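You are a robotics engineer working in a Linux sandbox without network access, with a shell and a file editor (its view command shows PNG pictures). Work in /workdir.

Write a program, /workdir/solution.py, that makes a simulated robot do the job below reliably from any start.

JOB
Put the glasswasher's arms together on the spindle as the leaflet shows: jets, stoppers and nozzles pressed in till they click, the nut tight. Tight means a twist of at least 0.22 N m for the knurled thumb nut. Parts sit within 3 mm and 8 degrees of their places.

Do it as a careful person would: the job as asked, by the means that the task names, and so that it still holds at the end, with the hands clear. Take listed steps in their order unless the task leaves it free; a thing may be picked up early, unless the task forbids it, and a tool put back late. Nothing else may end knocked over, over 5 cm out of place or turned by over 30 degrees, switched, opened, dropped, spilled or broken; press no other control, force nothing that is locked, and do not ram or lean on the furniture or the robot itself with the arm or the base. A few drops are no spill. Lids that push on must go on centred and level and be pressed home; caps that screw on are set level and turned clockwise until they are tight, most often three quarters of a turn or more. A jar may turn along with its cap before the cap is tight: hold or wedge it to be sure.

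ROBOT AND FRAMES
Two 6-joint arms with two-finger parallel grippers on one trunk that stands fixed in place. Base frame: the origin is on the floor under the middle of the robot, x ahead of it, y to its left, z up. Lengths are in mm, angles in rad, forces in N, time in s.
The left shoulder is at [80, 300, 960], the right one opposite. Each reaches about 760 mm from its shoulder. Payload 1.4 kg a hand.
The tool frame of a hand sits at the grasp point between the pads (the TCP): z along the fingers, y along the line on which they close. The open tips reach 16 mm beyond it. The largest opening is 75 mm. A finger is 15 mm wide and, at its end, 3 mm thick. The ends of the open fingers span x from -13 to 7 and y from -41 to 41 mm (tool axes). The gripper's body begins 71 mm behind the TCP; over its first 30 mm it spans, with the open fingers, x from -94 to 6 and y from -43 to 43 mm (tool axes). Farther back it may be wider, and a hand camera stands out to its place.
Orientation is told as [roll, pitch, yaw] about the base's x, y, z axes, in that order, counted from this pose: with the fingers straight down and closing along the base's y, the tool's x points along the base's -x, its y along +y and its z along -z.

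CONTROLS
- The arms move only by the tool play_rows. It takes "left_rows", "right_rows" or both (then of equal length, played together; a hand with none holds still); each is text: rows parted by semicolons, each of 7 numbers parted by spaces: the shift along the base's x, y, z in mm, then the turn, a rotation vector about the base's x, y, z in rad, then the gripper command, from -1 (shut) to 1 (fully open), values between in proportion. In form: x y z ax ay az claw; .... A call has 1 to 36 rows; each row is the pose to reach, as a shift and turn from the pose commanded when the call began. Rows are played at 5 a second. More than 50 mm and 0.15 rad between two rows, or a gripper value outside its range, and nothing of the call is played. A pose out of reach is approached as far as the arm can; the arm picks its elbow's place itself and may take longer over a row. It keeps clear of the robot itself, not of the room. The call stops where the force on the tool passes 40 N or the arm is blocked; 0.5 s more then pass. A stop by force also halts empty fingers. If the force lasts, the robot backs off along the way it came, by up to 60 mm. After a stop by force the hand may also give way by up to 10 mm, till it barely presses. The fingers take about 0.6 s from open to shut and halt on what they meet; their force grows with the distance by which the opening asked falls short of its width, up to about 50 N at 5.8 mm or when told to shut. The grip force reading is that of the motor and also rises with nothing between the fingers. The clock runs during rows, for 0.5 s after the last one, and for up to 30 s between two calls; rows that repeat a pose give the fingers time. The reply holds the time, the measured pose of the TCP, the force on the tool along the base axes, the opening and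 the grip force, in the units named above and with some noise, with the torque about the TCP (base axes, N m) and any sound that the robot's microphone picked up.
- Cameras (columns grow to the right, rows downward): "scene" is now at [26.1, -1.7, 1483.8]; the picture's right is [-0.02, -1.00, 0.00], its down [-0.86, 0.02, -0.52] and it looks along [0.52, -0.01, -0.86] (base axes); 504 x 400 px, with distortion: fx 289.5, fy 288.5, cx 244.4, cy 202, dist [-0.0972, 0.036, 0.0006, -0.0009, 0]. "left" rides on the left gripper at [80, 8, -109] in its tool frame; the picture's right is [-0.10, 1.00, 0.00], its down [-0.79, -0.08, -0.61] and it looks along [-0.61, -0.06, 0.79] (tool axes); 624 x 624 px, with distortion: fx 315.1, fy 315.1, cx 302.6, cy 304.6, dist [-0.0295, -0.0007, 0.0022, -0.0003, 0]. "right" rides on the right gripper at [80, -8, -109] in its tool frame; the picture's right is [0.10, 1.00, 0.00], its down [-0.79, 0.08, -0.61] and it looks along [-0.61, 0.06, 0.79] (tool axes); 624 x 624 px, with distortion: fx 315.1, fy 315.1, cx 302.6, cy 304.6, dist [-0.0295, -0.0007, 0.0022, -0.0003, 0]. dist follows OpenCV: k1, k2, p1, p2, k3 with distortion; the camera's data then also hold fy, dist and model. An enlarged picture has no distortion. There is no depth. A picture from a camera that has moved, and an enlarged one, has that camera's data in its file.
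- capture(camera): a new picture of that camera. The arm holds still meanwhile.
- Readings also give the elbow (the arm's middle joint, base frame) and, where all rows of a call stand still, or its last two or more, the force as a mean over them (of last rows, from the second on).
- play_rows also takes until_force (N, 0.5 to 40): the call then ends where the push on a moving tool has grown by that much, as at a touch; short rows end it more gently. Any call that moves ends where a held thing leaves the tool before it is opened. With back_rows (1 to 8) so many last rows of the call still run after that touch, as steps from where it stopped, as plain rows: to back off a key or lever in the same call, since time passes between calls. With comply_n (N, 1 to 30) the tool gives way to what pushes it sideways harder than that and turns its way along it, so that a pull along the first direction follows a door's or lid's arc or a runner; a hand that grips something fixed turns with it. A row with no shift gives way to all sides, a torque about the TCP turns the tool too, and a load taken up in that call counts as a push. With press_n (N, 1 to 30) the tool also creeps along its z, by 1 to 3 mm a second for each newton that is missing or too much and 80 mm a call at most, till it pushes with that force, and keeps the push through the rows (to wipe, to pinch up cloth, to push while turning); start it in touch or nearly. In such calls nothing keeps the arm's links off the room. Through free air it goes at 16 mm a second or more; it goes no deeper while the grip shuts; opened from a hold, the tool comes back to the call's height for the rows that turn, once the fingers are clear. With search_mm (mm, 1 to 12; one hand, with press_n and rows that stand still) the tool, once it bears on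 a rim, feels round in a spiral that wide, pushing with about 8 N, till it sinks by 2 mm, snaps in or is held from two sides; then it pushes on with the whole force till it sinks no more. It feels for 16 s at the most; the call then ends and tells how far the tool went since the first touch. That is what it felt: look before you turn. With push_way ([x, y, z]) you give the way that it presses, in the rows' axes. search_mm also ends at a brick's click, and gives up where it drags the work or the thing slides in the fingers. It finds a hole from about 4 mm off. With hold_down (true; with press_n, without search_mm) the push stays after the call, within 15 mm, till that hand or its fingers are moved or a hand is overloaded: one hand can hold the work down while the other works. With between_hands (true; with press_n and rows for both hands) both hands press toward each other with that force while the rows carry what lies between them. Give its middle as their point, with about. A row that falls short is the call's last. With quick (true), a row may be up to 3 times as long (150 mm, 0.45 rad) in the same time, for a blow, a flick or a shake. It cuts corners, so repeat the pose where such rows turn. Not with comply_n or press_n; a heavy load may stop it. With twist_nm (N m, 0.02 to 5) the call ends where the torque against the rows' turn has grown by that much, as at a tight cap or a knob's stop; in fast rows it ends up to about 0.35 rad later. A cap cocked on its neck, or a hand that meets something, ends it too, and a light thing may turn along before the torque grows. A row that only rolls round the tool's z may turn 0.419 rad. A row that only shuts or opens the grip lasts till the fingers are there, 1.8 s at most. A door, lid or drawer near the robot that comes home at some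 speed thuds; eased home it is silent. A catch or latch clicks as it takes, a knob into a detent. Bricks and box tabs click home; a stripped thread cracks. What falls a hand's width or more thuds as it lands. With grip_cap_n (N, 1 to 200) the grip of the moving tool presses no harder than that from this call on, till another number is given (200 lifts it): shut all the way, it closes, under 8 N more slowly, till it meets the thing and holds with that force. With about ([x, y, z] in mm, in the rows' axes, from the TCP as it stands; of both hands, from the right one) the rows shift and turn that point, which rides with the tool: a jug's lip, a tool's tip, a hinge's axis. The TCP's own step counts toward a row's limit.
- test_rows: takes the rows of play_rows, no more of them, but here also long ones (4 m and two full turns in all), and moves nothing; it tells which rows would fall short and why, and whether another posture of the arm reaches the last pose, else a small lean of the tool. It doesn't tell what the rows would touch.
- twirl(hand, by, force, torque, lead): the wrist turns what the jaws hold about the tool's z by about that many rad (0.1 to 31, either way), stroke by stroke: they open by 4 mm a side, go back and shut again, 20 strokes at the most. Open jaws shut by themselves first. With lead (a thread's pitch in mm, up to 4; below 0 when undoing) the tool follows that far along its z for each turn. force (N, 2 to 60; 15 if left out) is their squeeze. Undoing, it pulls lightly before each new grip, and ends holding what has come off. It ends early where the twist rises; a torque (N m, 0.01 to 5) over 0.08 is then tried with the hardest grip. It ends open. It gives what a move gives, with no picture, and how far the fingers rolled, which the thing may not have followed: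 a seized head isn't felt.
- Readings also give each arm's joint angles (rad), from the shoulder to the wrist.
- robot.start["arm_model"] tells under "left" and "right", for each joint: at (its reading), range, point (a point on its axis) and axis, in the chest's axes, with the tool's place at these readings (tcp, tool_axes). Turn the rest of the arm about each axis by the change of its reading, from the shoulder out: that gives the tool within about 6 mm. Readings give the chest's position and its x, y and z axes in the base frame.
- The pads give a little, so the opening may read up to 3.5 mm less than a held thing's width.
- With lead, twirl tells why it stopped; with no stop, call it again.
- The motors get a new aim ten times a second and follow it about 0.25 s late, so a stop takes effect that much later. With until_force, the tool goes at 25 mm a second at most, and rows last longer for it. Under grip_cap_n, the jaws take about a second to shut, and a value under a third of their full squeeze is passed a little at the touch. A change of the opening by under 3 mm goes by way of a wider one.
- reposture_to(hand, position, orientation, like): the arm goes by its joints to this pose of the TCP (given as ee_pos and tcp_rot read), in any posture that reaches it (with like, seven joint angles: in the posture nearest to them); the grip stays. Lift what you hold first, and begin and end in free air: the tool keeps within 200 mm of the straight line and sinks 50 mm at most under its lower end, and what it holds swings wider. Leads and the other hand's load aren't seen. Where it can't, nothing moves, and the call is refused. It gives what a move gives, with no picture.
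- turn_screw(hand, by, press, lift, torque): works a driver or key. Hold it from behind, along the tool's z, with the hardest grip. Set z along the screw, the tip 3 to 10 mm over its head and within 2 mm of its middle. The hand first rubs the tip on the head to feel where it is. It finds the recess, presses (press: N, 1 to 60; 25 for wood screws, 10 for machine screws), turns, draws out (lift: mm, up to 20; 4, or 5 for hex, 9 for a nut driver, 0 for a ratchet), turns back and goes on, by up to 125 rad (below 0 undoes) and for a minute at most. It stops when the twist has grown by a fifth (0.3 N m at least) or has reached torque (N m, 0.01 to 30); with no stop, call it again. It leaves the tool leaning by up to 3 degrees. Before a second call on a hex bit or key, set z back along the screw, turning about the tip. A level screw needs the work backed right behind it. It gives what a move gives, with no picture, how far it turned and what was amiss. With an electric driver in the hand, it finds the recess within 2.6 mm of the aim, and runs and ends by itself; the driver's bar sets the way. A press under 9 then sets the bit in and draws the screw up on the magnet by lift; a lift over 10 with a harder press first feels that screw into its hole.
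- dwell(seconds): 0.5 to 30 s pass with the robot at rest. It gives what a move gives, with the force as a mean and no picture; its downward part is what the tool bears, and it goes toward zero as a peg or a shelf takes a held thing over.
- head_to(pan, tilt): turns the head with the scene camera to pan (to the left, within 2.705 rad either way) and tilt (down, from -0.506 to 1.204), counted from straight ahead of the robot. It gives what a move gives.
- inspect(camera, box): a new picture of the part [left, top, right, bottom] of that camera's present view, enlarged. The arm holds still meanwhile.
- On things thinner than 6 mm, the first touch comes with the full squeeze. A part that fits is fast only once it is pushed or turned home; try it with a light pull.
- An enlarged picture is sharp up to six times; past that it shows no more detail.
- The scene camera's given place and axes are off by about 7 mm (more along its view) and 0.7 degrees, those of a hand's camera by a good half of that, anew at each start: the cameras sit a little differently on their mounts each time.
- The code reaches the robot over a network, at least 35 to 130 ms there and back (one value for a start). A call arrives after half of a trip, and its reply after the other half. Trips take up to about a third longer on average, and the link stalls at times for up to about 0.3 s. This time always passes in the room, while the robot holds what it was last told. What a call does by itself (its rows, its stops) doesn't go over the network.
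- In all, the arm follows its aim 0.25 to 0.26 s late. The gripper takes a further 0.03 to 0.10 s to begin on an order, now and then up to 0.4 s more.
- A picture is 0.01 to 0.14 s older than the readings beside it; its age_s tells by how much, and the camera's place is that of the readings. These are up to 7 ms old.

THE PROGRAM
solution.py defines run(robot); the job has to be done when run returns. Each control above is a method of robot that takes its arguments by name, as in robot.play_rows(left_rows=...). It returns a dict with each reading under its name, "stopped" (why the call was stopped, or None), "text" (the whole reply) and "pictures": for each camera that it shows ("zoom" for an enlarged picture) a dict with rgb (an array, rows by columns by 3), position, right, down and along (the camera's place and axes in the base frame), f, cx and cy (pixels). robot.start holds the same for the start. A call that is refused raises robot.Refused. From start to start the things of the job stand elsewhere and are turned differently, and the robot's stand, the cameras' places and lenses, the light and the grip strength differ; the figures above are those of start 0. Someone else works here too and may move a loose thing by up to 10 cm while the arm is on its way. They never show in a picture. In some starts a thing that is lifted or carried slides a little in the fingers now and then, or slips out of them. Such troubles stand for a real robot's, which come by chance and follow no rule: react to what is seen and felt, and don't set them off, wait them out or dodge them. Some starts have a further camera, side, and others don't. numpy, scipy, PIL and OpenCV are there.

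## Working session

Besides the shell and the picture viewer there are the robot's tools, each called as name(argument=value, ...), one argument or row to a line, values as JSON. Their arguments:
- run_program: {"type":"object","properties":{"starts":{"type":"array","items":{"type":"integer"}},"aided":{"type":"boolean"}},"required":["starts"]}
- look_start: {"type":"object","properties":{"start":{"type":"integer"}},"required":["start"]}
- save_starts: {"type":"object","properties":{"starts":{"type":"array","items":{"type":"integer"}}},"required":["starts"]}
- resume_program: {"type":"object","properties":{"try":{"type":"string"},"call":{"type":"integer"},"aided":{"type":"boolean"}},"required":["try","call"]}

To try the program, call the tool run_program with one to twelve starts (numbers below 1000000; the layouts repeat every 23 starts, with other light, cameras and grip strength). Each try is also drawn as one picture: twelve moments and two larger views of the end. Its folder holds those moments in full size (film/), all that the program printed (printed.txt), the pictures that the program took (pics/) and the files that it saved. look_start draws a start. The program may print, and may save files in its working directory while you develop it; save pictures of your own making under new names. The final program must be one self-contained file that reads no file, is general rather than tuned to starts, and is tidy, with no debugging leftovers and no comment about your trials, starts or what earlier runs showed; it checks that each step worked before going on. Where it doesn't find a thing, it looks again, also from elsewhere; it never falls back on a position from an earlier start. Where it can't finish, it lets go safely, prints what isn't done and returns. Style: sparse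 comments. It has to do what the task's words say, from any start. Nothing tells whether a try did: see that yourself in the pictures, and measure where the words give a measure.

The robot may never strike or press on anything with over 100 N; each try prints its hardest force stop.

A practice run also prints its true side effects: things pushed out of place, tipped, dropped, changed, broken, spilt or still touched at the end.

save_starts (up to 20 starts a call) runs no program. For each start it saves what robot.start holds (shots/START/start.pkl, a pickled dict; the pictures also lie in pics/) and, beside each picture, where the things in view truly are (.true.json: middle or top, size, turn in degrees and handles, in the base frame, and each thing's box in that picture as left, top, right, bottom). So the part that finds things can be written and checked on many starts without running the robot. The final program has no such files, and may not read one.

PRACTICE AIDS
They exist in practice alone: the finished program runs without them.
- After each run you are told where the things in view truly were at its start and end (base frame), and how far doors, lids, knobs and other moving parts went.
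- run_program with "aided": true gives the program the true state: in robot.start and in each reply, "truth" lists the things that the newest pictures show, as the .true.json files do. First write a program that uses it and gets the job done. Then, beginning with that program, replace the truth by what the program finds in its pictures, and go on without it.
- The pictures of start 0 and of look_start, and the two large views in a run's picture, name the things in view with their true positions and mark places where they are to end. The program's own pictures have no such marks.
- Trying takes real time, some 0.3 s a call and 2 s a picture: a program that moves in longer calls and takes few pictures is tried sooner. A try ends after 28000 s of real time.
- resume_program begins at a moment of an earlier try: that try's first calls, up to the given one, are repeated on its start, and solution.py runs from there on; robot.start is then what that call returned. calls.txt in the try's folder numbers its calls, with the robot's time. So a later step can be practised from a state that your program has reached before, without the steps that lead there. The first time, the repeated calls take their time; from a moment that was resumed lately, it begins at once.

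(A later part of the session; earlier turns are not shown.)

```bash
cd /workdir && cat src/n_job.py
```

```text
class Seat:
    """A place in the assembly. A plug's host is the arm that it goes into."""

    def __init__(self, kind, pose, host=STAND):
        self.kind, self.pose, self.host = kind, pose, host
        self.thing, self.clicked, self.done = None, False, False
        rise = SPINDLE_TOP + 19 - pose[2, 3] + TABLE if host is STAND else 30.
        poses = [pose] if kind.round else [pose, pose @ level((0, 0, 0), np.pi)]
        self.goal = Insertion(kind, poses, rise, 30. * (host is STAND and kind is not NUT))

    def receive(self, thing, pose):
        self.thing, self.clicked, thing.fitted, thing.pose = thing, False, True, pose


def leaflet_steps(stand):
    """The seats of each step, in the leaflet's order."""
    def stacked(kind, height, yaw=0):
        return [Seat(kind, stand @ level(height * UP, yaw * DEG))]

    def plugs(kind, arm, first):
        return [Seat(kind, arm[0].pose @ level((x, 0, z - kind.stem)), arm[0].kind)
                for x, z in arm[0].kind.sockets[first:first + kind.count]]

    wash, rinse = stacked(WASH, 31.5, 90), stacked(RINSE, 83.5)
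    return [stacked(BUSH, 19.5), wash, plugs(BLUE, wash, 0) + plugs(YELLOW, wash, 4), plugs(STOPPER, wash, 6),
            stacked(SLEEVE, 53.5), rinse, stacked(BUSH, 101.5), stacked(NUT, 113.5), plugs(NOZZLE, rinse, 0)]


class Fitting(Handling):
    """Threads rings and arms on the spindle, presses plugs in and screws the nut down."""

    PITCH = 1.5
    THREAD_START = 9.5  # how far over its seat the nut meets the thread

    def aim(self, hand, host, solids, point):
        """Looks at the held thing and a point of its host together.

        Tells how far off this camera sees that point, and whether the thing has moved in the fingers.
        """
        kind = hand.held.kind
        top = apply(hand.pose @ hand.hold, kind.height * UP)
        picture = hand.zoom((point + top) / 2, norm(top - point) / 2 + 12 if kind.round else 70)
        slid = self.measure_hold(hand, picture)
        seen, share = close_fit(self.sight(picture, host, point), solids, host.pose, vec(1, 1, .7, .002, .002, .004),
                                apply(inverse(host.pose), point), 4. if host.kind is STAND else 1.5)
        shift = apply(seen @ inverse(host.pose), point) - point
        note("aim", share, shift)  #dev
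        show("aim", picture, (solids, seen), (kind.solids, picture.tool @ hand.hold), text=f"{share:.2f}")  #dev
        return shift * (share > .3), slid

    def poise(self, hand, pose, mouth):
        """Comes down to just over a pose's mouth, along the way in which the shoulder swings."""
        slant = hand.swing(pose[:3, 3] + mouth * UP)[:, 1]
        for height in (14, 7):
            self.lower(hand, moved(pose, height * (slant / slant[2] - UP)), mouth + height, 6.)

    def twist(self, hand, pose, angle, force):
        """Turns the held thing from a pose about the upright, bearing down, as far as there is room; tells that angle."""
        others, path, turned = self.scene.without(hand.held), [], 0.
        for part in np.linspace(0, angle, int(abs(angle) / .15) + 2)[1:]:
            tool = moved(pose, rotation=part * UP) @ inverse(hand.hold)
            q = hand.chain.reach(tool, 0.)
            if q is None or hand.clearance(others, tool, hand.opening, q) < .5:
                break
            path, turned = path + [q], part
        if path:
            hand.follow(path, 45., free=False, push=force)
        note("  twist", turned / DEG, hand.foot - pose[:3, 3], "F", hand.force)  #dev
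        return turned

    def enter(self, hand, seat):
        """Gets the held thing's foot past the mouth of its seat; tells the seat's pose as seen and the height of letting go."""
        kind, host = seat.kind, self.scene.of(seat.host)[0]
        pose, drop = self.carry(hand, seat.goal)
        if kind.stem:
            ring = copy(min(host.kind.solids, key=lambda solid: norm(apply(host.pose, solid.centre) - pose[:3, 3])))
            ring.colour = ""
            mouth, solids = kind.stem, [ring]
        else:
            mouth, solids = apply(host.pose, SPINDLE_TOP * UP)[2] - pose[2, 3], STAND.solids[3:5]
        point, shift = pose[:3, 3] + mouth * UP, np.zeros(3)
        for attempt in range(8):
            self.poise(hand, moved(pose, shift), mouth)
            shift, slid = self.aim(hand, host, solids, point)
            if slid:
                continue
            aside = (attempt > 1) * circle(1.5 if kind.stem else 2.5, 0, count=5)[2 * attempt % 5]
            aside += .5 * hand.inward(point)  # the wrist yields outward at a touch
            truth(self, hand, seat, shift)  #dev
            target, sunk = point + shift + aside, moved(pose, shift + aside + (mouth - 5) * UP)
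            hand.line_up(hand.spot, target - UP, .8 if kind.stem or kind is NUT else 1.2)
            hand.swing_by(hand.spot, target[2] - 6 - hand.foot[2], free=False)
            note("  swung", attempt, hand.foot - point - shift, "F", hand.force)  #dev
            turned = 0.
            for means in ("nudge", "push", "twist", None):
                if hand.foot[2] < target[2] - 3.5 or hand.clicked:
                    note("  entered", kind.name, hand.side, hand.pose, attempt, means, hand.foot - point - shift)  #dev
                    return moved(pose, shift, turned * UP), drop
                if means == "twist" and kind.round:
                    turned = self.twist(hand, sunk, -30 * DEG, 3.)
                elif means:
                    hand.push(sunk @ inverse(hand.hold), (5 if means == "nudge" else 14) / hand.give())
                    note("  pushed", means, hand.foot - point - shift, "F", hand.force)  #dev
            self.aim(hand, host, solids, point)  #dev
            hand.relax()
            hand.rise(8)
        raise Trouble("it does not go in")

    def thread_on(self, hand, seat):
        """Lowers a ring or an arm's hub down the spindle."""
        thing = hand.held
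        pose, drop = self.enter(hand, seat)
        if hand.foot[2] > pose[2, 3] + drop + 25:
            self.lower(hand, pose, drop + 15, 10., free=False)
        for swivel in vec(-1, 1, -2, 2, 0) * (10 if seat.kind.round else 1.5) * DEG:
            if self.lower(hand, pose, drop - 2, free=False) < 4.5:
                break
            if not swivel:
                raise Trouble("it does not go down")
            if not self.measure_hold(hand):
                self.twist(hand, moved(pose, (hand.foot[2] - pose[2, 3] - 3) * UP), swivel, 2.)
        self.let_go(hand, seat.goal.play, seat.goal.rise - drop - 8, not drop)
        seat.receive(thing, seat.pose)

    def plug_in(self, hand, seat):
        thing = hand.held
        pose, _ = self.enter(hand, seat)
        for force in (5, 9):
            if not hand.clicked:
                hand.push(pose @ inverse(hand.hold), force)
                note("  push", force, hand.foot - pose[:3, 3], hand.force)  #dev
        hand.relax()
        place = np.r_[hand.foot[:2], seat.pose[2, 3]]
        self.let_go(hand, seat.goal.play, seat.goal.rise)
        seat.receive(thing, level(place))
        seat.clicked = hand.clicked

    def protrusion(self, hand, seat):
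        """How far a close-up shows a plug above its seat, measured against its arm; None if it shows too little."""
        kind, host, point = seat.kind, self.scene.of(seat.host)[0], apply(seat.pose, seat.kind.stem * UP)
        picture = hand.zoom(point, 34)
        seen, arm_share = close_fit(self.sight(picture, host, point), host.kind.solids, host.pose,
                                    vec(1, 1, .7, .002, .002, .004), apply(inverse(host.pose), point))
        home, view = seen @ inverse(host.pose) @ seat.pose, self.sight(picture, seat.thing, point)
        fits = [fit_pose([view], kind.solids, moved(home, height * UP), vec(.2, .2, 1, .01, .01, .001), (1.5, .8, .6),
                         kind.centre) for height in (0, 2)]
        pose, share, _ = max(fits, key=lambda fit: fit[1])
        note("protrusion", kind.name, arm_share, share, gap(pose, home)[:3], "clicked", seat.clicked)  #dev
        show("proud", picture, (host.kind.solids, seen), (kind.solids, pose), text=f"{gap(pose, home)[2]:.2f}")  #dev
        truth(self, hand, seat)  #dev
        return gap(pose, home)[2] if min(arm_share, share) > .4 else None

    def press_on(self, seat):
        """Presses on a plug's top with the shut fingertips."""
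        thing = seat.thing
        hand, tool, tip = self.planner().press(thing)
        note("press on", hand.side, tool)  #dev
        self.take_turn(hand)
        hand.set_opening(0)
        hand.travel(self.scene, moved(tool, 20 * UP))
        hand.hold, hand.spot, hand.clicks = frame(position=tip), tip, []
        self.poise(hand, tool @ hand.hold, 0.)
        if self.measure(hand, thing, thing.middle) is False:
            raise Missing(thing)
        top = apply(thing.pose, thing.kind.height * UP)
        hand.line_up(tip, top, .8)
        hand.swing_by(tip, top[2] - 2 - hand.foot[2], free=False)
        note("  touched", hand.foot - top, hand.force)  #dev
        for force in (5, 9, 14):
            if not hand.clicked:
                hand.push(moved(tool, top - 1.5 * UP - apply(tool, tip)), force)
                note("  push", force, hand.foot - top, hand.force)  #dev
        hand.relax()
        hand.rise(25)
        seat.clicked = hand.clicked if hand.clicks else seat.clicked

    def secure(self, seat):
        """Presses on a plug until ear and eye agree that it is home, or one of them is sure of it."""
        for presses in range(4):
            height = self.protrusion(self.active, seat)
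            height = 1. if height is None else height
            if height < (1.4 if seat.clicked or presses > 1 else .7) or seat.clicked and presses:
                seat.thing.pose, seat.done = seat.pose, True
                return
            if presses < 3:
                self.press_on(seat)
        seat.thing.fitted, seat.thing = False, None
        raise Trouble("it does not click")

    def start_nut(self, hand, seat):
        thing = hand.held
        pose, _ = self.enter(hand, seat)
        pose = moved(pose, self.THREAD_START * UP)
        hand.push(pose @ inverse(hand.hold), 3.)
        turned = self.twist(hand, pose, -60 * DEG, 3.)
        hand.weight = 0.
        hand.relax()
        self.let_go(hand, 8, 0)
        seat.receive(thing, moved(seat.pose, (self.THREAD_START + turned / 2 / np.pi * self.PITCH) * UP))

    def nut_tool(self, foot, heading, lean):
        axes = tool_axes(heading, lean)
        return frame(axes, foot + 14 * UP - axes @ pad_point(lean, 8))

    def plan_strokes(self, seat):
        """The hand, lean, and first and last heading of the longest clockwise stroke."""
        others, best = self.scene.without(seat.thing), (0,)
        for hand, lean in product(self.hands, vec(0, 12, 22, 30, 36, 42) * DEG):
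            run = []
            for heading in np.arange(200, -201, -5) * DEG:
                tools = [self.nut_tool(seat.pose[:3, 3] + height * UP, heading, lean) for height in (0, self.THREAD_START)]
                angles = [hand.chain.reach(tool, .06) for tool in tools]
                if any(q is None for q in angles) or hand.clearance(others, tools[0], 56, angles[0]) < 3:
                    run = []
                    continue
                run = (run if run and np.abs(angles[0] - run[-1][1]).max() < .3 else [])[-34:] + [(heading, angles[0])]
                merit = len(run) + 2 * (hand is self.active) - lean
                if merit > best[0]:
                    best = merit, hand, lean, run[0][0], heading
        if best[0] < 5:
            raise Trouble("no room to turn the nut")
        return best[1:]

    def stroke(self, hand, axis, span, careful):
        """Turns the gripped nut clockwise; tells by how much, and whether its twist has risen to tight."""
        start, turned, torques = hand.pose, 0., []
        for end in -np.linspace(0, span, int(span / (12 * DEG)) + 2 if careful else 2)[1:]:
            tools = [level(axis + angle / 2 / np.pi * self.PITCH * UP, angle) @ level(-axis) @ start
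                     for angle in np.linspace(turned, end, int((turned - end) / .14) + 2)[1:]]
            path = [q for q in (hand.chain.reach(tool, -.03) for tool in tools) if q is not None]
            if not path or hand.follow(path, 45., free=False, push=2.):
                break
            turned = end
            torques.append(hand.torque[2])
            note("  stroke", end / DEG, "T", hand.torque, "F", hand.force, hand.opening)  #dev
            if torques[-1] > .48:
                return -turned, True
        return -turned, False

    def tighten(self, seat):
        nut, base = seat.thing, seat.pose[:3, 3]
        hand, lean, first, last = self.plan_strokes(seat)
        note("strokes", hand.side, lean / DEG, first / DEG, last / DEG)  #dev
        if hand is not self.active or hand.opening < 2 * NUT.radius + 8 or norm(hand.pose[:3, 3] - nut.middle) > 20:
            self.active.rise(30)
        self.take_turn(hand)
        hand.set_opening(56)
        height, pinch, hand.width, total = nut.pose[2, 3] - base[2], pad_point(lean, 8), 2 * NUT.radius, 0.
        hand.travel(self.scene.without(nut) if norm(hand.pose[:3, 3] - nut.middle) < 20 else self.scene,
                    self.nut_tool(base + (height + 25) * UP, first, lean))
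        while total < 14 * 2 * np.pi:
            hand.settle_at(self.nut_tool(base + height * UP, first, lean), pinch, 2.5)
            nut.pose = moved(seat.pose, height * UP)
            if self.measure(hand, nut, nut.middle) is False:
                raise Missing(nut)
            height = np.clip(height + .4 * (nut.pose[2, 3] - base[2] - height), 0, self.THREAD_START + 3)
            hand.set_opening(0)
            if not hand.width - 4.5 < hand.opening < hand.width + 2:
                raise Trouble("the nut is not between the fingers")
            turned, tight = self.stroke(hand, base, first - last, height < 3.4 + (first - last) / 2 / np.pi * self.PITCH)
            height, total = max(height - turned / 2 / np.pi * self.PITCH, 0), total + max(turned, .5)
            note("stroke done", turned / DEG, "height", height, "turns", total / 2 / np.pi, tight)  #dev
            hand.relax()
            hand.set_opening(56)
            if tight and height < 3:
                hand.rise(30)
                nut.pose, seat.done = seat.pose, True
                return
            headings = np.linspace(first - turned, first, int(turned / .2) + 2)[1:]
            hand.follow([hand.line(*[self.nut_tool(base + height * UP, heading, lean)] * 2)[-1] for heading in headings])
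        raise Trouble("the nut does not get tight")


class Job(Fitting):
    def __init__(self, robot):
        super().__init__(robot)
        self.steps, self.deadlocks = [], 0

    @property
    def seats(self):
        return [seat for step in self.steps for seat in step]

    @property
    def due(self):
        """The number of the first step that is not done."""
        return next((k for k, step in enumerate(self.steps) if not all(seat.done for seat in step)), None)

    def future(self, last=None):
        """The scene with the seats filled, up to those of a step or all."""
        seats = [seat for step in self.steps[:last] for seat in step if not seat.thing]
        return self.scene.plus(*[Thing(seat.kind, seat.pose) for seat in seats])

    def shift(self, thing, goal=None, bold=False):
        """Moves a thing to where it is in nobody's way and can go on to its goal; tells whether there was a way."""
        plan = self.planner(bold).relay(thing, goal, self.spots, self.future())
        note("relay", thing, plan and plan[2].poses[0], plan and plan[0])  #dev
        if plan:
            self.set_down(self.pick(plan[1]), plan[2])
        return bool(plan)

    def dislodge(self, thing, goal=None):
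        """Gets a part out of a tight spot with a crooked grip, or else by pushing it; tells whether there was a way."""
        return self.shift(thing, goal, bold=True) or self.shove(thing)

    def rearrange(self, things, goal):
        """Makes a move possible that is not: by a stopover, by towing, or by clearing its way."""
        for thing in sorted(things, key=lambda thing: not thing.upright):
            if self.shift(thing, goal):
                return
            if not thing.kind.round and (plan := self.planner().tow(thing, goal)):
                return self.tow(*plan)
        if any(self.shift(other) for other in self.planner().blockers(things, goal)[:4]):
            return
        if not any(self.dislodge(thing, goal) for thing in things):
            self.deadlocks += 1
            if self.deadlocks > 4:
                raise Hopeless(f"{things[0].kind.name}: no way to get at it")
            raise Missing(things[self.deadlocks % len(things)])

    def clear_way(self, arm, number):
        """Moves one part that this arm would cover or strike; tells whether there was one."""
        later = next((k for k, step in enumerate(self.steps) if k > number and not step[0].kind.round), None)
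        future = self.future(later).without(*self.scene.loose(arm.kind))
        ghost = Thing(arm.kind, arm.pose)
        for thing in self.scene.without(*self.scene.of(arm.kind)).loose():
            points = apply(thing.pose, thing.kind.skin)
            nearness = ghost.distance(np.c_[points[:, :2], np.full(len(points), ghost.middle[2])], 150.).min()
            if nearness > 140:
                continue
            trapped = ghost.distance(points).min() < 4 or Planner(self.hands, future).move([thing], None) is None
            if trapped and (self.shift(thing) or self.dislodge(thing)):
                return True
        return False

    def finish(self, seat):
        """Sees to a thing that is at its seat but not yet known to be home."""
        thing = seat.thing
        if seat.kind is NUT:
            return self.tighten(seat)
        if seat.kind.stem:
            if norm(self.active.pose[:3, 3] - thing.middle) > 70:
                self.look_at(thing)
            return self.secure(seat)
        if not self.shows_there(thing, 3):
            raise Missing(thing)
        thing.pose, seat.done = seat.pose, True

    def advance(self, number):
        """Does the next thing that a step needs."""
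        seats = [seat for seat in self.steps[number] if not seat.done]
        for seat in seats:
            if seat.thing:
                return self.finish(seat)
        if not any(self.scene.loose(seat.kind) for seat in seats):
            self.search(lambda: any(self.scene.loose(seat.kind) for seat in seats))
        seats = [seat for seat in seats if self.scene.loose(seat.kind)]
        if not seats:
            raise Hopeless("a part is not to be found")
        if not seats[0].kind.round and self.clear_way(seats[0], number):
            return
        planner = self.planner()
        for seat in seats:
            if plan := planner.move(self.scene.loose(seat.kind), seat.goal):
                note("== fit", seat.kind.name, seat.pose[:3, 3], plan[0])  #dev
                hand = self.pick(plan[1])
                if seat.kind.stem:
                    self.plug_in(hand, seat)
                elif seat.kind is NUT:
                    self.start_nut(hand, seat)
                else:
                    self.thread_on(hand, seat)
                return self.shunned.clear()
        self.rearrange(self.scene.loose(seats[0].kind), seats[0].goal)

    def withdraw(self):
        """Takes the hand up out of the work, opening it first if it is empty."""
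        hand = self.active
        hand.relax()
        if not hand.held and hand.opening < hand.width + 6:
            hand.set_opening(hand.width + 7)
        threaded = norm((hand.foot - self.stand.middle)[:2]) < 25
        height = TABLE + SPINDLE_TOP + 25 if threaded else self.scene.ground(hand.foot[None])[0] + 60
        hand.rise(max(height - hand.foot[2], 20 * (hand.foot[2] < TABLE + SPINDLE_TOP)))

    def recover(self, trouble):
        note("!! recover", type(trouble).__name__, *trouble.args)  #dev
        if not isinstance(trouble, Missing):
            self.withdraw()
            return self.put_away(self.active) if self.active.held else None
        thing = trouble.args[0]
        place = thing.middle
        self.scene.things = self.scene.without(thing).things
        for seat in self.seats:
            seat.thing = None if seat.thing is thing else seat.thing
        self.withdraw()
        for seat in self.steps[self.due]:
            if seat.kind is thing.kind and not seat.thing and norm((seat.pose[:3, 3] - place)[:2]) < 12:
                for height in (0, self.THREAD_START, self.THREAD_START / 2) if seat.kind is NUT else (0,):
                    probe = Thing(seat.kind, moved(seat.pose, height * UP))
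                    probe.fitted = True
                    if self.shows_there(probe, 5):
                        self.scene.things.append(probe)
                        return seat.receive(probe, probe.pose)
        self.search(lambda: thing.kind not in self.lacking(), np.r_[place[:2], TABLE + 10])

    def heed_pops(self):
        """If a plug was heard to pop out that had not just snapped in, all plugs are to be checked again."""
        if any(min(accumulate(hand.clicks), default=0) < 0 for hand in self.hands):
            note("!! stray pop")  #dev
            for seat in self.seats:
                seat.clicked, seat.done = False, seat.done and not seat.kind.stem
        for hand in self.hands:
            hand.clicks = []

    def assemble(self):
        if not self.steps:
            self.survey()
            stand = self.stand
            stand.pose = level(np.r_[apply(stand.pose, 40 * UP)[:2], TABLE], yaw_of(stand.pose))
            self.steps = leaflet_steps(stand.pose)
        tries, trouble = [16 + 5 * len(step) for step in self.steps], None
        while self.due is not None:
            tries[self.due] -= 1
            if tries[self.due] < 0:
                raise Hopeless(f"{self.steps[self.due][0].kind.name}: too many tries")
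            try:
                keep("step", self)  #dev
                if trouble:
                    self.recover(trouble)
                else:
                    self.advance(self.due)
                trouble = None
            except Trouble as error:
                note("!! trouble", repr(error), traceback.format_exc().splitlines()[-4].strip())  #dev
                trouble = error
            self.heed_pops()

    def stand_back(self):
        """Puts down what is still held and takes both hands out of the way."""
        for _ in range(3):
            try:
                if self.active.held:
                    self.withdraw()
                    self.put_away(self.active)
                for hand in (self.active, *self.hands):
                    self.park(hand)
                return
            except Trouble:
                if not self.active.held:
                    self.active.set_opening(75)
                self.active.rise(60)


def run(robot):
    job = Job(robot)
    try:
        job.assemble()
    except (Hopeless, Trouble) as reason:
        print("Stopped:", reason)
    job.stand_back()
    left = [seat.kind.name for seat in job.seats if not seat.done]
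    print("Not fitted: " + (", ".join(left) or "any part") if left or not job.steps else "All parts are fitted and the nut is tight.")
```

```bash
cd /workdir && cat src/j_hand.py src/k_plans.py
```

```text
class Hand(Arm):
    """An arm that knows what it holds and keeps clear of the things in the scene."""

    def __init__(self, robot, side):
        super().__init__(robot, side)
        self.held = self.hold = self.lens = None  # hold: the held thing's pose in the tool frame
        self.pinch, self.width = np.zeros(3), 60.
        self.home = frame(tool_axes(0, 0), [260, SIDES[side] * 480, 1000])

    @property
    def foot(self):
        return apply(self.pose, self.spot)

    def send(self, aims, claw=None, **options):
        stopped = super().send(aims, claw, **options)
        if self.held and (self.opening < self.width - 5 or "left the tool" in str(stopped)):
            raise Missing(self.release())
        return stopped

    def inward(self, point):
        return unit((self.chain.shoulder - point) * [1, 1, 0])

    def take(self, thing, hold, pinch, width):
        self.held, self.hold, self.pinch, self.width = thing, hold, pinch, width
        self.spot = hold[:3, 3]

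    def release(self):
        thing, self.held, self.weight = self.held, None, 0.
        thing.pose, self.spot = self.pose @ self.hold, self.pinch
        return thing

    def clearance(self, scene, tool, opening, q=None, within=15., table=True):
        points, ways, berth = gripper_skin()
        room = scene.clearance(apply(tool, points + opening * ways), berth, within + 4, table)
        if q is None:
            return room
        joints = self.chain.walk(q)[2]
        wrist = [joints[3], (joints[2] + 3 * joints[3]) / 4, joints[4] + 20 * unit(joints[4] - joints[5])]
        return min(room, scene.clearance(np.array(wrist), 50., within + 50))

    def has_spare(self, tool, length):
        """Whether the arm could reach that much farther out."""
        return self.chain.reach(moved(tool, -length * self.inward(tool[:3, 3])), 0.) is not None

    def fits(self, scene, tools, opening, margin):
        """Whether the tool reaches all these poses with room to spare."""
        return all(self.clearance(scene, tool, opening) > margin and (q := self.chain.reach(tool)) is not None
                   and self.clearance(scene, tool, opening, q) > margin for tool in tools)

    def room_at(self, scene, q, within=25.):
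        tool = self.chain.true_tool(q)
        room = self.clearance(scene, tool, self.opening, q, within)
        if self.held:
            room = min(room, scene.clearance(apply(tool @ self.hold, self.held.kind.skin), 0., within))
        return room

    def lifted(self, q, height):
        """Angles for the tool raised to a height, drawn toward the shoulder if need be."""
        pose = self.chain.true_tool(q)
        if pose[2, 3] > height - 5:
            return q
        for back in (0, 15, 35, 60, 90):
            raised = self.chain.reach(moved(pose, (height - pose[2, 3]) * UP + back * self.inward(pose[:3, 3])), .01)
            if raised is not None:
                return raised
        return None

    def is_clear(self, scene, path):
        """Whether a path keeps its distance, which may taper toward both ends."""
        lever = 100 + (self.held.kind.radius if self.held else 0)
        samples = [path[0]]
        for a, b in zip(path, path[1:]):
            step = gap(self.chain.forward(b), self.chain.forward(a))
            length = max(norm(step[:3]) + lever * norm(step[3:]), 250 * np.abs(b - a)[:3].max())
            samples += list(np.linspace(a, b, int(length / 12) + 2)[1:])
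        tools = np.array([self.chain.forward(q)[:3, 3] for q in samples])
        first, last = (self.room_at(scene, q) - 1.5 for q in (path[0], path[-1]))
        wanted = np.minimum(16, np.minimum(first + .06 * norm(tools - tools[0]), last + .06 * norm(tools - tools[-1])))
        order = np.argsort(np.arange(len(samples)) % 4, kind="stable")
        return all(self.room_at(scene, samples[k]) >= wanted[k] for k in order)

    def way_up(self, scene, q):
        """A clear way up from these angles, which may first go aside; or None."""
        for aside in (np.zeros(3), *circle(35, 25, count=6), *circle(80, 40, count=6)):
            via = self.chain.reach(moved(self.chain.true_tool(q), aside), -.01)
            if via is not None and (top := self.lifted(via, 950)) is not None and self.is_clear(scene, [q, via, top]):
                return [via, top]
        return None

    def routes(self, scene, goal):
        yield [goal]
        start, end = (self.chain.true_tool(q)[:3, 3] for q in (self.q, goal))
        for height in (820, 860, 905, 950, 1000):
            up, over = self.lifted(self.q, height), self.lifted(goal, height)
            if up is None or over is None or height < min(start[2], end[2]) + 5:
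                continue
            yield [up, over, goal]
            for share in (1., .5, 0.):
                tucked = (up + over) / 2 if share == .5 else (up if share else over).copy()
                tucked[0], tucked[5] = (up[0] + over[0]) / 2, up[5] + (1 - share) * (over[5] - up[5])
                pose = self.chain.true_tool(tucked)
                pose[:3, 3] += 90 * self.inward(pose[:3, 3])
                if (tucked := self.chain.reach(pose)) is not None:
                    yield [up, tucked, over, goal]
        if (up := self.way_up(scene, self.q)) and (down := self.way_up(scene, goal)):
            yield [*up, *down[::-1], goal]

    def travel(self, scene, pose):
        """Goes to a pose by the lowest way that is clear."""
        self.resync()
        goal = self.chain.reach(pose, -.01)
        if goal is None:
            raise Trouble("out of reach")
        scene = scene.without(self.held)
        for route in self.routes(scene, goal):
            if self.is_clear(scene, [self.q, *route]):
                if self.follow(route, 40., pause=True):
                    raise Trouble("stopped on the way")
                return
        raise Trouble("no clear way")

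    def rise(self, height):
        """Goes straight up, or else up and back."""
        for back in (0, .3, .8) if height > 1 else ():
            try:
                return self.glide(moved(self.pose, height * (UP + back * self.inward(self.foot))), 12., free=not self.held)
            except Missing:
                raise
            except Trouble:
                continue

    def settle_at(self, goal, point=(0, 0, 0), within=.6, tries=7):
        """Nudges till a point of the tool is where it would be at the goal; tells the miss that is left."""
        for tried in range(tries):
            if norm(apply(goal, point) - apply(self.pose, point)) < within * (1 + tried / tries):
                break
            self.nudge(goal, point)
        return apply(self.pose, point) - apply(goal, point)

    def look(self, window=None):
        picture = super().look(window)
        if self.lens is not None:
            picture.white = self.lens.white
        return picture

    def camera_at(self, tool):
        """What the camera would be with the tool at this pose."""
        camera = copy(self.lens)
        camera.pose, camera.tool = tool @ inverse(self.lens.tool) @ self.lens.pose, tool
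        return camera

    def zoom(self, point, radius):
        camera = self.camera_at(self.pose)
        half = np.clip(radius * camera.f / max(camera.local(point)[2], 1), 52, 300)
        centre = np.clip(camera.project(point), half, camera.size - 1 - half)
        return self.look([int(value) for value in (*(centre - half), *(centre + half))])


PAD = np.array([(6, 16), (-7, 16), (-18, 1), (-28, -10.5), (6, -10.5)])
HEADINGS = np.arange(-180, 180, 15) * DEG


def pad_point(lean, depth):
    """The point of the tool that lies amid the pads, at a depth above their lowest corner."""
    ahead, up = vec(-np.cos(lean), np.sin(lean)), vec(-np.sin(lean), -np.cos(lean))
    heights = PAD @ up - (PAD @ up).min() - depth
    cuts = [a + (b - a) * p / (p - q)
            for a, b, p, q in zip(PAD, np.roll(PAD, -1, 0), heights, np.roll(heights, -1)) if p * q < 0]
    middle, corner = np.mean(cuts, 0), PAD[heights.argmin()]
    off = (middle - corner) @ ahead
    if abs(lean) > 20 * DEG:
        middle = middle - ahead * (off - np.clip(off, -4, 4))
    return vec(middle[0], 0, middle[1])


def sites(kind, pose):
    """Where a thing can be gripped: point, depth of the fingertips below it, width, headings, cost."""
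    low, high = kind.waist
    if not kind.round and not abs(pose[2, 2]) > .7:
        hub = kind.solids[1]
        yield apply(pose, hub.centre) + (hub.high[1] - 9) * UP, 6, hub.high[2], yaw_of(pose) + vec(0, np.pi), 0.
    elif not kind.round:
        along = yaw_of(pose) + vec(0, np.pi)
        width, hub = 2 * kind.solids[0].high[1], kind.solids[1].high[1]
        height, depth = (11, 7.5) if pose[2, 2] > 0 else (kind.solids[0].low[2] + 6.5, 4)
        for x in (hub + 13, 66, 100)[:3 if kind is WASH else 2]:
            for side in (-1, 1):
                yield apply(pose, [side * x, 0, height]), depth, width, along, kind.weight * x / 65
        for askew in np.unique(np.outer((-1, 1), (0, 7, 12, 17, 24, 33, 42))) * DEG:
            yield apply(pose, [0, 0, height + 1]), depth + 1, 2 * hub, along + askew, .8 + askew ** 2
            if kind is WASH and .2 < abs(askew) < .5 and pose[2, 2] > 0:
                yield apply(pose, [0, 0, 16]), 5.5, 2 * hub, along + askew, 1.2 + askew ** 2
    elif abs(pose[2, 2]) < .7:
        along, depth = np.arctan2(pose[1, 2], pose[0, 2]) + vec(0, np.pi), min(kind.radius - 1.8, 6)
        for shift in (0, 2, 3.5):
            yield apply(pose, [0, 0, (low + high) / 2 + shift]), depth, 2 * kind.radius, along, shift / 5
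        yield apply(pose, kind.centre), depth, kind.height, along + np.pi / 2, 1.
    else:
        ends = sorted(apply(pose, [(0, 0, low), (0, 0, high)]), key=lambda point: point[2])
        depth = min(high - low - 5, 8)
        yield ends[1] + (3.3 + (high - low) // 20 * 4) * unit(ends[0] - ends[1]), depth, 2 * kind.radius, HEADINGS, 0.


def towing_sites(kind, pose):
    for ring in kind.solids[2:]:
        yield apply(pose, ring.centre + 1.2 * UP), 2.8, 2 * ring.high[1], HEADINGS, abs(ring.centre[0]) / 100


def squeezed(kind, hold, site):
    """How a thing that lies thus between the pads sits once they have shut on a point of it."""
    hold = hold.copy()
    point, axis = apply(hold, site), hold[:3, 2]
    hold[:3, :3] = tip_onto(axis, unit(axis * ([0, 1, 0] if abs(axis[1]) > .7 else [1, 0, 1]))) @ hold[:3, :3]
    return moved(hold, point * [1, 0, 1] - apply(hold, site))


class Grasp:
    def __init__(self, hand, thing, pose, tool, pinch, width, cost):
        self.hand, self.thing, self.pose = hand, thing, pose
        self.tool, self.pinch, self.width, self.cost = tool, pinch, width, cost
        self.site = apply(inverse(pose) @ tool, pinch)
        self.hold = squeezed(thing.kind, inverse(tool) @ pose, self.site)
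        self.opening = self.lift = None


class Goal:
    """Where a thing is to go. It comes down from rise above there and may be let go up to drop above there."""

    play = 3.5  # how far each finger opens to let go
    retreat = 0.  # how far the fingers then draw back before they rise
    spare = 0.  # how much reach the arm needs beyond it

    def __init__(self, kind, poses, rise=30., drop=0.):
        self.kind, self.poses, self.rise, self.drop = kind, poses, rise, drop

    def tools(self, hold):
        """The tool's poses that would put the held thing there, each with a cost of its own."""
        tools = [pose @ inverse(hold) for pose in self.poses]
        if self.kind.round:
            centre, tool = self.poses[0][:3, 3], tools[0]
            headings = HEADINGS - np.arctan2(-tool[0, 1], tool[1, 1]) if abs(tool[2, 1]) < .5 else []
            tools = [level(centre, heading) @ level(-centre) @ tool for heading in headings]
        return [(0., tool) for tool in tools]


class Insertion(Goal):
    """A seat, which the fingers must come at fairly steeply."""

    spare = 10.

    def tools(self, hold):
        return [(cost, tool) for cost, tool in super().tools(hold) if -15 * DEG < lean_of(tool) < 56 * DEG]


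class Stopover(Goal):
    """A free place on the table. A round part may be set down there a little aslant."""

    play = 7.

    def tools(self, hold):
        if not self.kind.round:
            return super().tools(hold)
        rest, tools = self.poses[0], []
        upright = rest[2, 2] > .7
        for lean in np.arange(-40, 53, 3) * DEG:
            axis = tool_axes(0, lean) @ hold[:3, 2]
            slant = (np.arccos(np.clip(axis[2], -1, 1)) - tilt_of(rest)) / DEG / (8 if upright else 25)
            if abs(slant) < 1:
                for heading in HEADINGS if upright else [np.angle(complex(*rest[:2, 2]) / complex(*axis[:2]))]:
                    tool = frame(tool_axes(heading, lean))
                    shift = apply(rest, self.kind.centre) - apply(tool @ hold, self.kind.centre)
                    shift[2] = TABLE - (self.kind.skin @ (tool @ hold)[2, :3]).min() - (tool @ hold)[2, 3]
                    tools.append((3 * slant ** 2, moved(tool, shift)))
        return tools


class Rollover(Goal):
    """A free place where an arm is set down on edge, so that it tips on by a quarter turn."""

    play, retreat = 2.5, 30.


def posture_cost(hand, tool):
    """How awkward a pose is for the arm; None if it is plainly out of reach."""
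    q = hand.chain.angles(tool)
    if q is None or hand.chain.room(q) < -.15:
        return None
    lean = np.arccos(np.clip(-tool[2, 2], -1, 1))
    return (lean / .6) ** 2 * .5 + 5 * max(lean - .8, 0) + .3 * q[5] ** 2 + 5 * max(.3 - hand.chain.room(q), 0)


def hidden(hand, scene, tool, point):
    """Whether something stands between a hand's camera and a point."""
    eye = hand.camera_at(tool).eye
    return scene.clearance(np.linspace(eye, point + 22 * unit(eye - point), 30), within=5.) < 2


class Planner:
    """Chooses the hand, the grip and the way of putting down. A bold one also tries crooked grips in tight spots."""

    LEANS = vec(0, 12, 22, 30, 38, 45, 49, 52, -12, -22) * DEG
    BACKWARD = vec(-33, -28) * DEG

    def __init__(self, hands, scene, shunned=(), bold=False):
        self.hands, self.scene, self.shunned, self.bold = hands, scene, shunned, bold
        self.known_grasps, self.known_costs, self.known_puts = {}, {}, {}

    def grasps(self, thing, where=sites):
        """The grasps of a thing that seem within reach, the easiest first."""
        if (thing, where) not in self.known_grasps:
            self.known_grasps[thing, where] = sorted(self.all_grasps(thing, where), key=lambda grasp: grasp.cost)
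        return self.known_grasps[thing, where]

    def all_grasps(self, thing, where):
        kind = thing.kind
        leans = self.LEANS if thing.upright else np.r_[self.LEANS, self.BACKWARD]
        rolls, offsets, swivels = [0], [0], [0]
        if self.bold and kind.round and abs(thing.pose[2, 2]) > .7:
            rolls, offsets = (-24, -12, 0, 12, 24), (-3, 0, 3)
        elif self.bold and kind.round:
            rolls, swivels = (-16, 0, 16), (-28, -14, 0, 14, 28)
        for pose in [thing.pose] + [flipped(kind, thing.pose)] * (kind is SLEEVE and not thing.upright):
            for (point, depth, width, headings, cost), lean, offset in product(where(kind, pose), leans, offsets):
                pinch = pad_point(lean, depth) + offset * vec(-np.cos(lean), 0, np.sin(lean))
                for hand, heading, swivel, roll in product(self.hands, headings, swivels, rolls):
                    axes = tool_axes(heading + swivel * DEG, lean, roll * DEG)
                    tool = frame(axes, point - axes @ pinch)
                    if (awkward := posture_cost(hand, tool)) is not None:
                        failed = sum(norm(off[:3]) < 12 and norm(off[3:]) < .4
                                     for off in (gap(tool, other) for other in self.shunned))
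                        extra = awkward + 2 * failed + (abs(roll) + abs(swivel)) / 40 + abs(offset) / 6
                        yield Grasp(hand, thing, pose, tool, pinch, width, cost + extra)

    def tightness(self, grasp):
        """The cost of a grasp's tight spots, or None if it cannot be had."""
        if grasp not in self.known_costs:
            self.known_costs[grasp] = self.check_grasp(grasp)
        return self.known_costs[grasp]

    def check_grasp(self, grasp):
        """Also fills in how far the fingers open and from where they come."""
        hand, tool, kind = grasp.hand, grasp.tool, grasp.thing.kind
        others = self.scene.without(grasp.thing)
        least = -.7 if self.bold else .7
        if hand.clearance(others, tool, grasp.width + 6) < least or (q := hand.chain.reach(tool)) is None:
            return None
        for play in (7, 4.5, 3):
            grasp.opening = grasp.width + 2 * play
            room = hand.clearance(others, tool, grasp.opening, q)
            if room > (1.4 if play > 3 else least):
                break
        else:
            return None
        if hand.clearance(Scene([grasp.thing]), tool, grasp.opening, table=False) < .3:
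            return None
        if not kind.round:
            points, ways, _ = gripper_skin()
            shut = apply(inverse(grasp.hold), points + grasp.width * ways)
            beside = [solid for solid in kind.solids[:2] if 2 * solid.high[1] != grasp.width]
            if any(solid.distance(shut).min() < 1.5 for solid in beside):
                return None
        for way in (UP, unit(UP - tool[:3, 2]), -tool[:3, 2], unit(UP * .3 - tool[:3, 2] * [1, 1, 0])):
            grasp.lift = 4 * UP + 36 * way
            poses = [moved(tool, grasp.lift * share) for share in (1, .3, .6)]
            if hand.chain.reach(poses[0]) is None:
                continue
            rooms = [hand.clearance(others, pose, grasp.opening) for pose in poses]
            dragged = min(others.clearance(apply(pose @ grasp.hold, kind.skin)) for pose in poses)
            if min(rooms) > min(room, 2) - .3 and dragged > -1:
                blind = hidden(hand, others, poses[0], apply(tool, [0, 0, 10]))
                cramped = max(1.8 - room, 0) * (1 + 2 * self.bold) + max(8 - rooms[0], 0) / 4
                return (7 - play) / 4 + cramped + 1.5 * blind + .3 * (way is not UP)
        return None

    def check_put(self, hand, thing, hold, width, tool, goal):
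        """The cost of putting down with this pose of the tool, and the height of letting go; or None."""
        key = (hand.side, goal, *(tool[:3] * [50, 50, 50, 2]).round().ravel())
        if key not in self.known_puts:
            self.known_puts[key] = None
            others = self.scene.without(thing)
            lowest, tightest = None, 15.
            for height in np.linspace(goal.rise, 0, int(goal.rise / 9) + 1):
                pose = moved(tool, height * UP)
                q = hand.chain.reach(pose)
                room = -1 if q is None else hand.clearance(others, pose, width + 2 * goal.play, q)
                if room < (.4 if height == 0 else 1.5):
                    break
                lowest, tightest = height, min(tightest, room + 5 * (height == 0))
            if lowest is not None and lowest <= goal.drop and hand.has_spare(tool, goal.spare):
                above = moved(tool, max(goal.rise - 15, 0) * UP)
                blind = hidden(hand, others, above, (above @ hold)[:3, 3])
                falling = lowest / 25 + 2 * (lowest > 0 and not thing.kind.round)
                self.known_puts[key] = falling + max(6 - tightest, 0) / 3 + 2 * blind, lowest
        return self.known_puts[key]

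    def put(self, hand, thing, hold, width, goal, bound=np.inf):
        """The best (cost, pose of the tool at the goal, height of letting go), or None."""
        options = [(cost + awkward, tool) for cost, tool in goal.tools(hold)
                   if (awkward := posture_cost(hand, tool)) is not None]
        best = None
        for cost, tool in sorted(options, key=lambda option: option[0]):
            if cost >= bound:
                break
            checked = self.check_put(hand, thing, hold, width, tool, goal)
            if checked and cost + checked[0] < bound:
                bound = cost + checked[0]
                best = bound, tool, checked[1]
        return best

    def move(self, things, goal, bound=np.inf):
        """The best (cost, grasp) that takes one of the things to the goal, or anywhere if there is none; or None."""
        best, puts = None, {}
        for grasp in sorted((grasp for thing in things for grasp in self.grasps(thing)), key=lambda grasp: grasp.cost):
            if grasp.cost >= bound:
                break
            if self.known_costs.get(grasp, 0) is None:
                continue
            shape = grasp.hold[:3] * [50, 50, 50, 2]
            key = (grasp.hand.side, *shape[:, 2 * grasp.thing.kind.round:].round().ravel())
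            if key not in puts:
                puts[key] = self.put(grasp.hand, grasp.thing, grasp.hold, grasp.width, goal, bound - grasp.cost) if goal else [0.]
            if puts[key] is None or grasp.cost + puts[key][0] >= bound or self.tightness(grasp) is None:
                continue
            if (cost := grasp.cost + self.tightness(grasp) + puts[key][0]) < bound:
                bound, best = cost, (cost, grasp)
        return best

    def onward(self, thing, pose, goal):
        """What move would tell if the thing lay at another pose."""
        there = Thing(thing.kind, pose)
        return Planner(self.hands, self.scene.without(thing).plus(there)).move([there], goal)

    def stopovers(self, thing, spots, way="upright"):
        """Places to set a thing down, spread over the roomiest of these spots."""
        kind, others = thing.kind, self.scene.without(thing)
        rooms = np.min([other.distance(spots + height * UP, 110.) for other in others.things for height in (6, 45)], 0)
        radial = np.min([norm((spots - hand.chain.shoulder)[:, :2]) for hand in self.hands], 0)
        merits = rooms - np.maximum(radial - 400, 0) / 4 - np.abs(spots[:, 1]) / 12
        merits[(rooms < min(kind.radius + 18, 40)) | (spots[:, 0] < (0 if kind.round else 350))] = -np.inf
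        while merits.max() > -np.inf:
            spot = spots[merits.argmax()]
            merits[norm(spots - spot) < 55] = -np.inf
            if not kind.round:
                rolls = {"upright": [0], "lying": [110, -110] if thing.pose[2, 2] < -.7 else [28, -28]}[way]
                for yaw in vec(0, 25, -25, 50, -50, 75, -75, 90) * DEG:
                    if others.clearance(apply(level(spot, yaw), kind.skin), table=False) > 10:
                        poses = [resting(kind, spot, yaw + end, roll=roll * DEG) for end in (0, np.pi) for roll in rolls]
                        yield (Stopover if way == "upright" else Rollover)(kind, poses)
            elif way == "upright":
                yield Stopover(kind, [level(spot)])
            else:
                for yaw in vec(0, 180, 40, -40, 140, -140, 90, -90) * DEG:
                    yield Stopover(kind, [resting(kind, spot, yaw, np.pi / 2)])

    def relay(self, thing, goal, spots, future):
        """The best (cost, grasp, stopover) that brings a thing nearer to its goal; or None.

        The stopover stays clear of what the future scene holds. A part may be laid down there for the sake
        of a steeper grasp, or so that it can be stood up next time. An overturned arm is rolled on.
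        """
        if self.move([thing], None) is None:
            return None
        kind, later = thing.kind, Planner(self.hands, future)
        if kind.round:
            ways = [("upright", True, 14), ("lying", True, 32)] + [("lying", False, 32)] * (not thing.upright)
        else:
            ways = [("upright", True, 40)] if thing.pose[2, 2] > .7 else [("lying", False, 60)]
        for way, direct, count in ways:
            found = []
            for stopover in islice((later if kind.round else self).stopovers(thing, spots, way), count):
                if first := self.move([thing], stopover):
                    rest = stopover.poses[0]
                    spot = np.r_[apply(rest, kind.centre)[:2], TABLE]
                    if direct:
                        second = (self if goal else later).onward(thing, rest, goal)
                    else:
                        second = self.onward(thing, rest, Stopover(kind, [level(spot)])) if kind.round else [0.]
                    if second:
                        found.append((first[0] + second[0], first[1], stopover))
                if len(found) == 4:
                    break
            if found:
                return min(found, key=lambda option: option[0])
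        return None

    def tow(self, thing, goal):
        """A grasp on a socket, and the change of place that draws a far arm to where it can be lifted; or None."""
        others = self.scene.without(thing)
        grasps = (grasp for grasp in self.grasps(thing, towing_sites) if self.tightness(grasp) is not None)
        for grasp in islice(grasps, 6):
            site = apply(grasp.tool, grasp.pinch)
            ways = sorted(product((40, 70, 110), (0, .7, -.7), (0, .3, -.3, .6, -.6)), key=lambda w: w[0] + 150 * abs(w[2]))
            for length, aside, yaw in ways:
                shift = length * turn(aside * UP) @ grasp.hand.inward(site)
                changes = [level(site + share * shift, share * yaw) @ level(-site) for share in np.linspace(1, .1, 10)]
                if all(grasp.hand.chain.reach(change @ grasp.tool) is not None
                       and others.clearance(apply(change @ thing.pose, thing.kind.skin), table=False) > 8
                       and grasp.hand.clearance(others, change @ grasp.tool, grasp.opening) > 4 for change in changes):
                    if self.onward(thing, changes[0] @ thing.pose, goal):
                        return grasp, changes[::-1]
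        return None

    def touches(self, place, depth):
        """Each hand, pose and fingertip point with which the shut fingers seem to reach a place, the easiest first."""
        options = []
        for hand, heading, lean in product(self.hands, HEADINGS, self.LEANS):
            axes, tip = tool_axes(heading, lean), pad_point(lean, depth)
            tool = frame(axes, place - axes @ tip)
            if (awkward := posture_cost(hand, tool)) is not None:
                change = gap(tool, hand.pose)
                options.append((awkward + (norm(change[:3]) > 100) + norm(change[3:]) / 2, hand, tool, tip))
        return [option[1:] for option in sorted(options, key=lambda option: option[0])]

    def press(self, thing):
        """The hand, pose and fingertip point with which to press on a thing's top."""
        others = self.scene.without(thing)
        for hand, tool, tip in self.touches(apply(thing.pose, thing.kind.height * UP), .3):
            if (hand.has_spare(tool, Insertion.spare) and hand.fits(others, [tool, moved(tool, 20 * UP)], 0, 2)
                    and not hidden(hand, others, tool, thing.middle)):
                return hand, tool, tip
        raise Trouble("no room to press on it")

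    def shove(self, thing):
        """A hand, and the first and last pose of its shut fingers that push a part out of a nook; or None."""
        others, skin = self.scene.without(thing), apply(thing.pose, thing.kind.skin)

        @lru_cache(None)
        def frees(*shift):
            passes = all(others.clearance(skin + share * vec(*shift) + UP) > -1 for share in (1, .66, .33))
            return passes and self.onward(thing, moved(thing.pose, shift), None)

        best = -.5, None
        for (hand, tool, _), quarter in product(self.touches(np.r_[thing.middle[:2], skin[:, 2].min() + 6], 3), range(4)):
            way = turn(quarter * np.pi / 2 * UP) @ tool[:3, 1]
            backs = (moved(tool, -back * way) for back in range(14, 50, 3))
            if hand.clearance(others, tool, 0) < best[0]:
                continue
            first = next((back for back in backs if hand.clearance(Scene([thing]), back, 0, table=False) > 2), tool)
            for length in (18, 35):
                last = moved(first, (length + 4) * way)
                tools = [first, last, (first + last) / 2, *(moved(end, up * UP) for end in (first, last) for up in (15, 30))]
                if hand.fits(others, tools, 0, best[0] + .3) and frees(*(length * way).round(1)):
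                    best = min(hand.clearance(others, pose, 0) for pose in tools), (hand, first, last)
            if best[0] > 2.5:
                break
        return best[1]

    def blockers(self, things, goal):
        """Loose parts that stand in the way of moving one of the things, the nearest first."""
        loose = [other for other in self.scene.loose() if other not in things]
        bare = Planner(self.hands, self.scene.without(*loose))
        plan = bare.move(things, goal) or bare.move(things, None)
        if plan is None:
            return []
        grasp = plan[1]
        tools = [grasp.tool, moved(grasp.tool, grasp.lift / 2)]
        if goal and (put := bare.put(grasp.hand, grasp.thing, grasp.hold, grasp.width, goal)):
            tools.append(moved(put[1], put[2] * UP))
        rooms = [min(grasp.hand.clearance(Scene([other]), tool, grasp.opening, table=False) for tool in tools)
                 for other in loose]
        return [loose[k] for k in np.argsort(rooms) if rooms[k] < 3]
```

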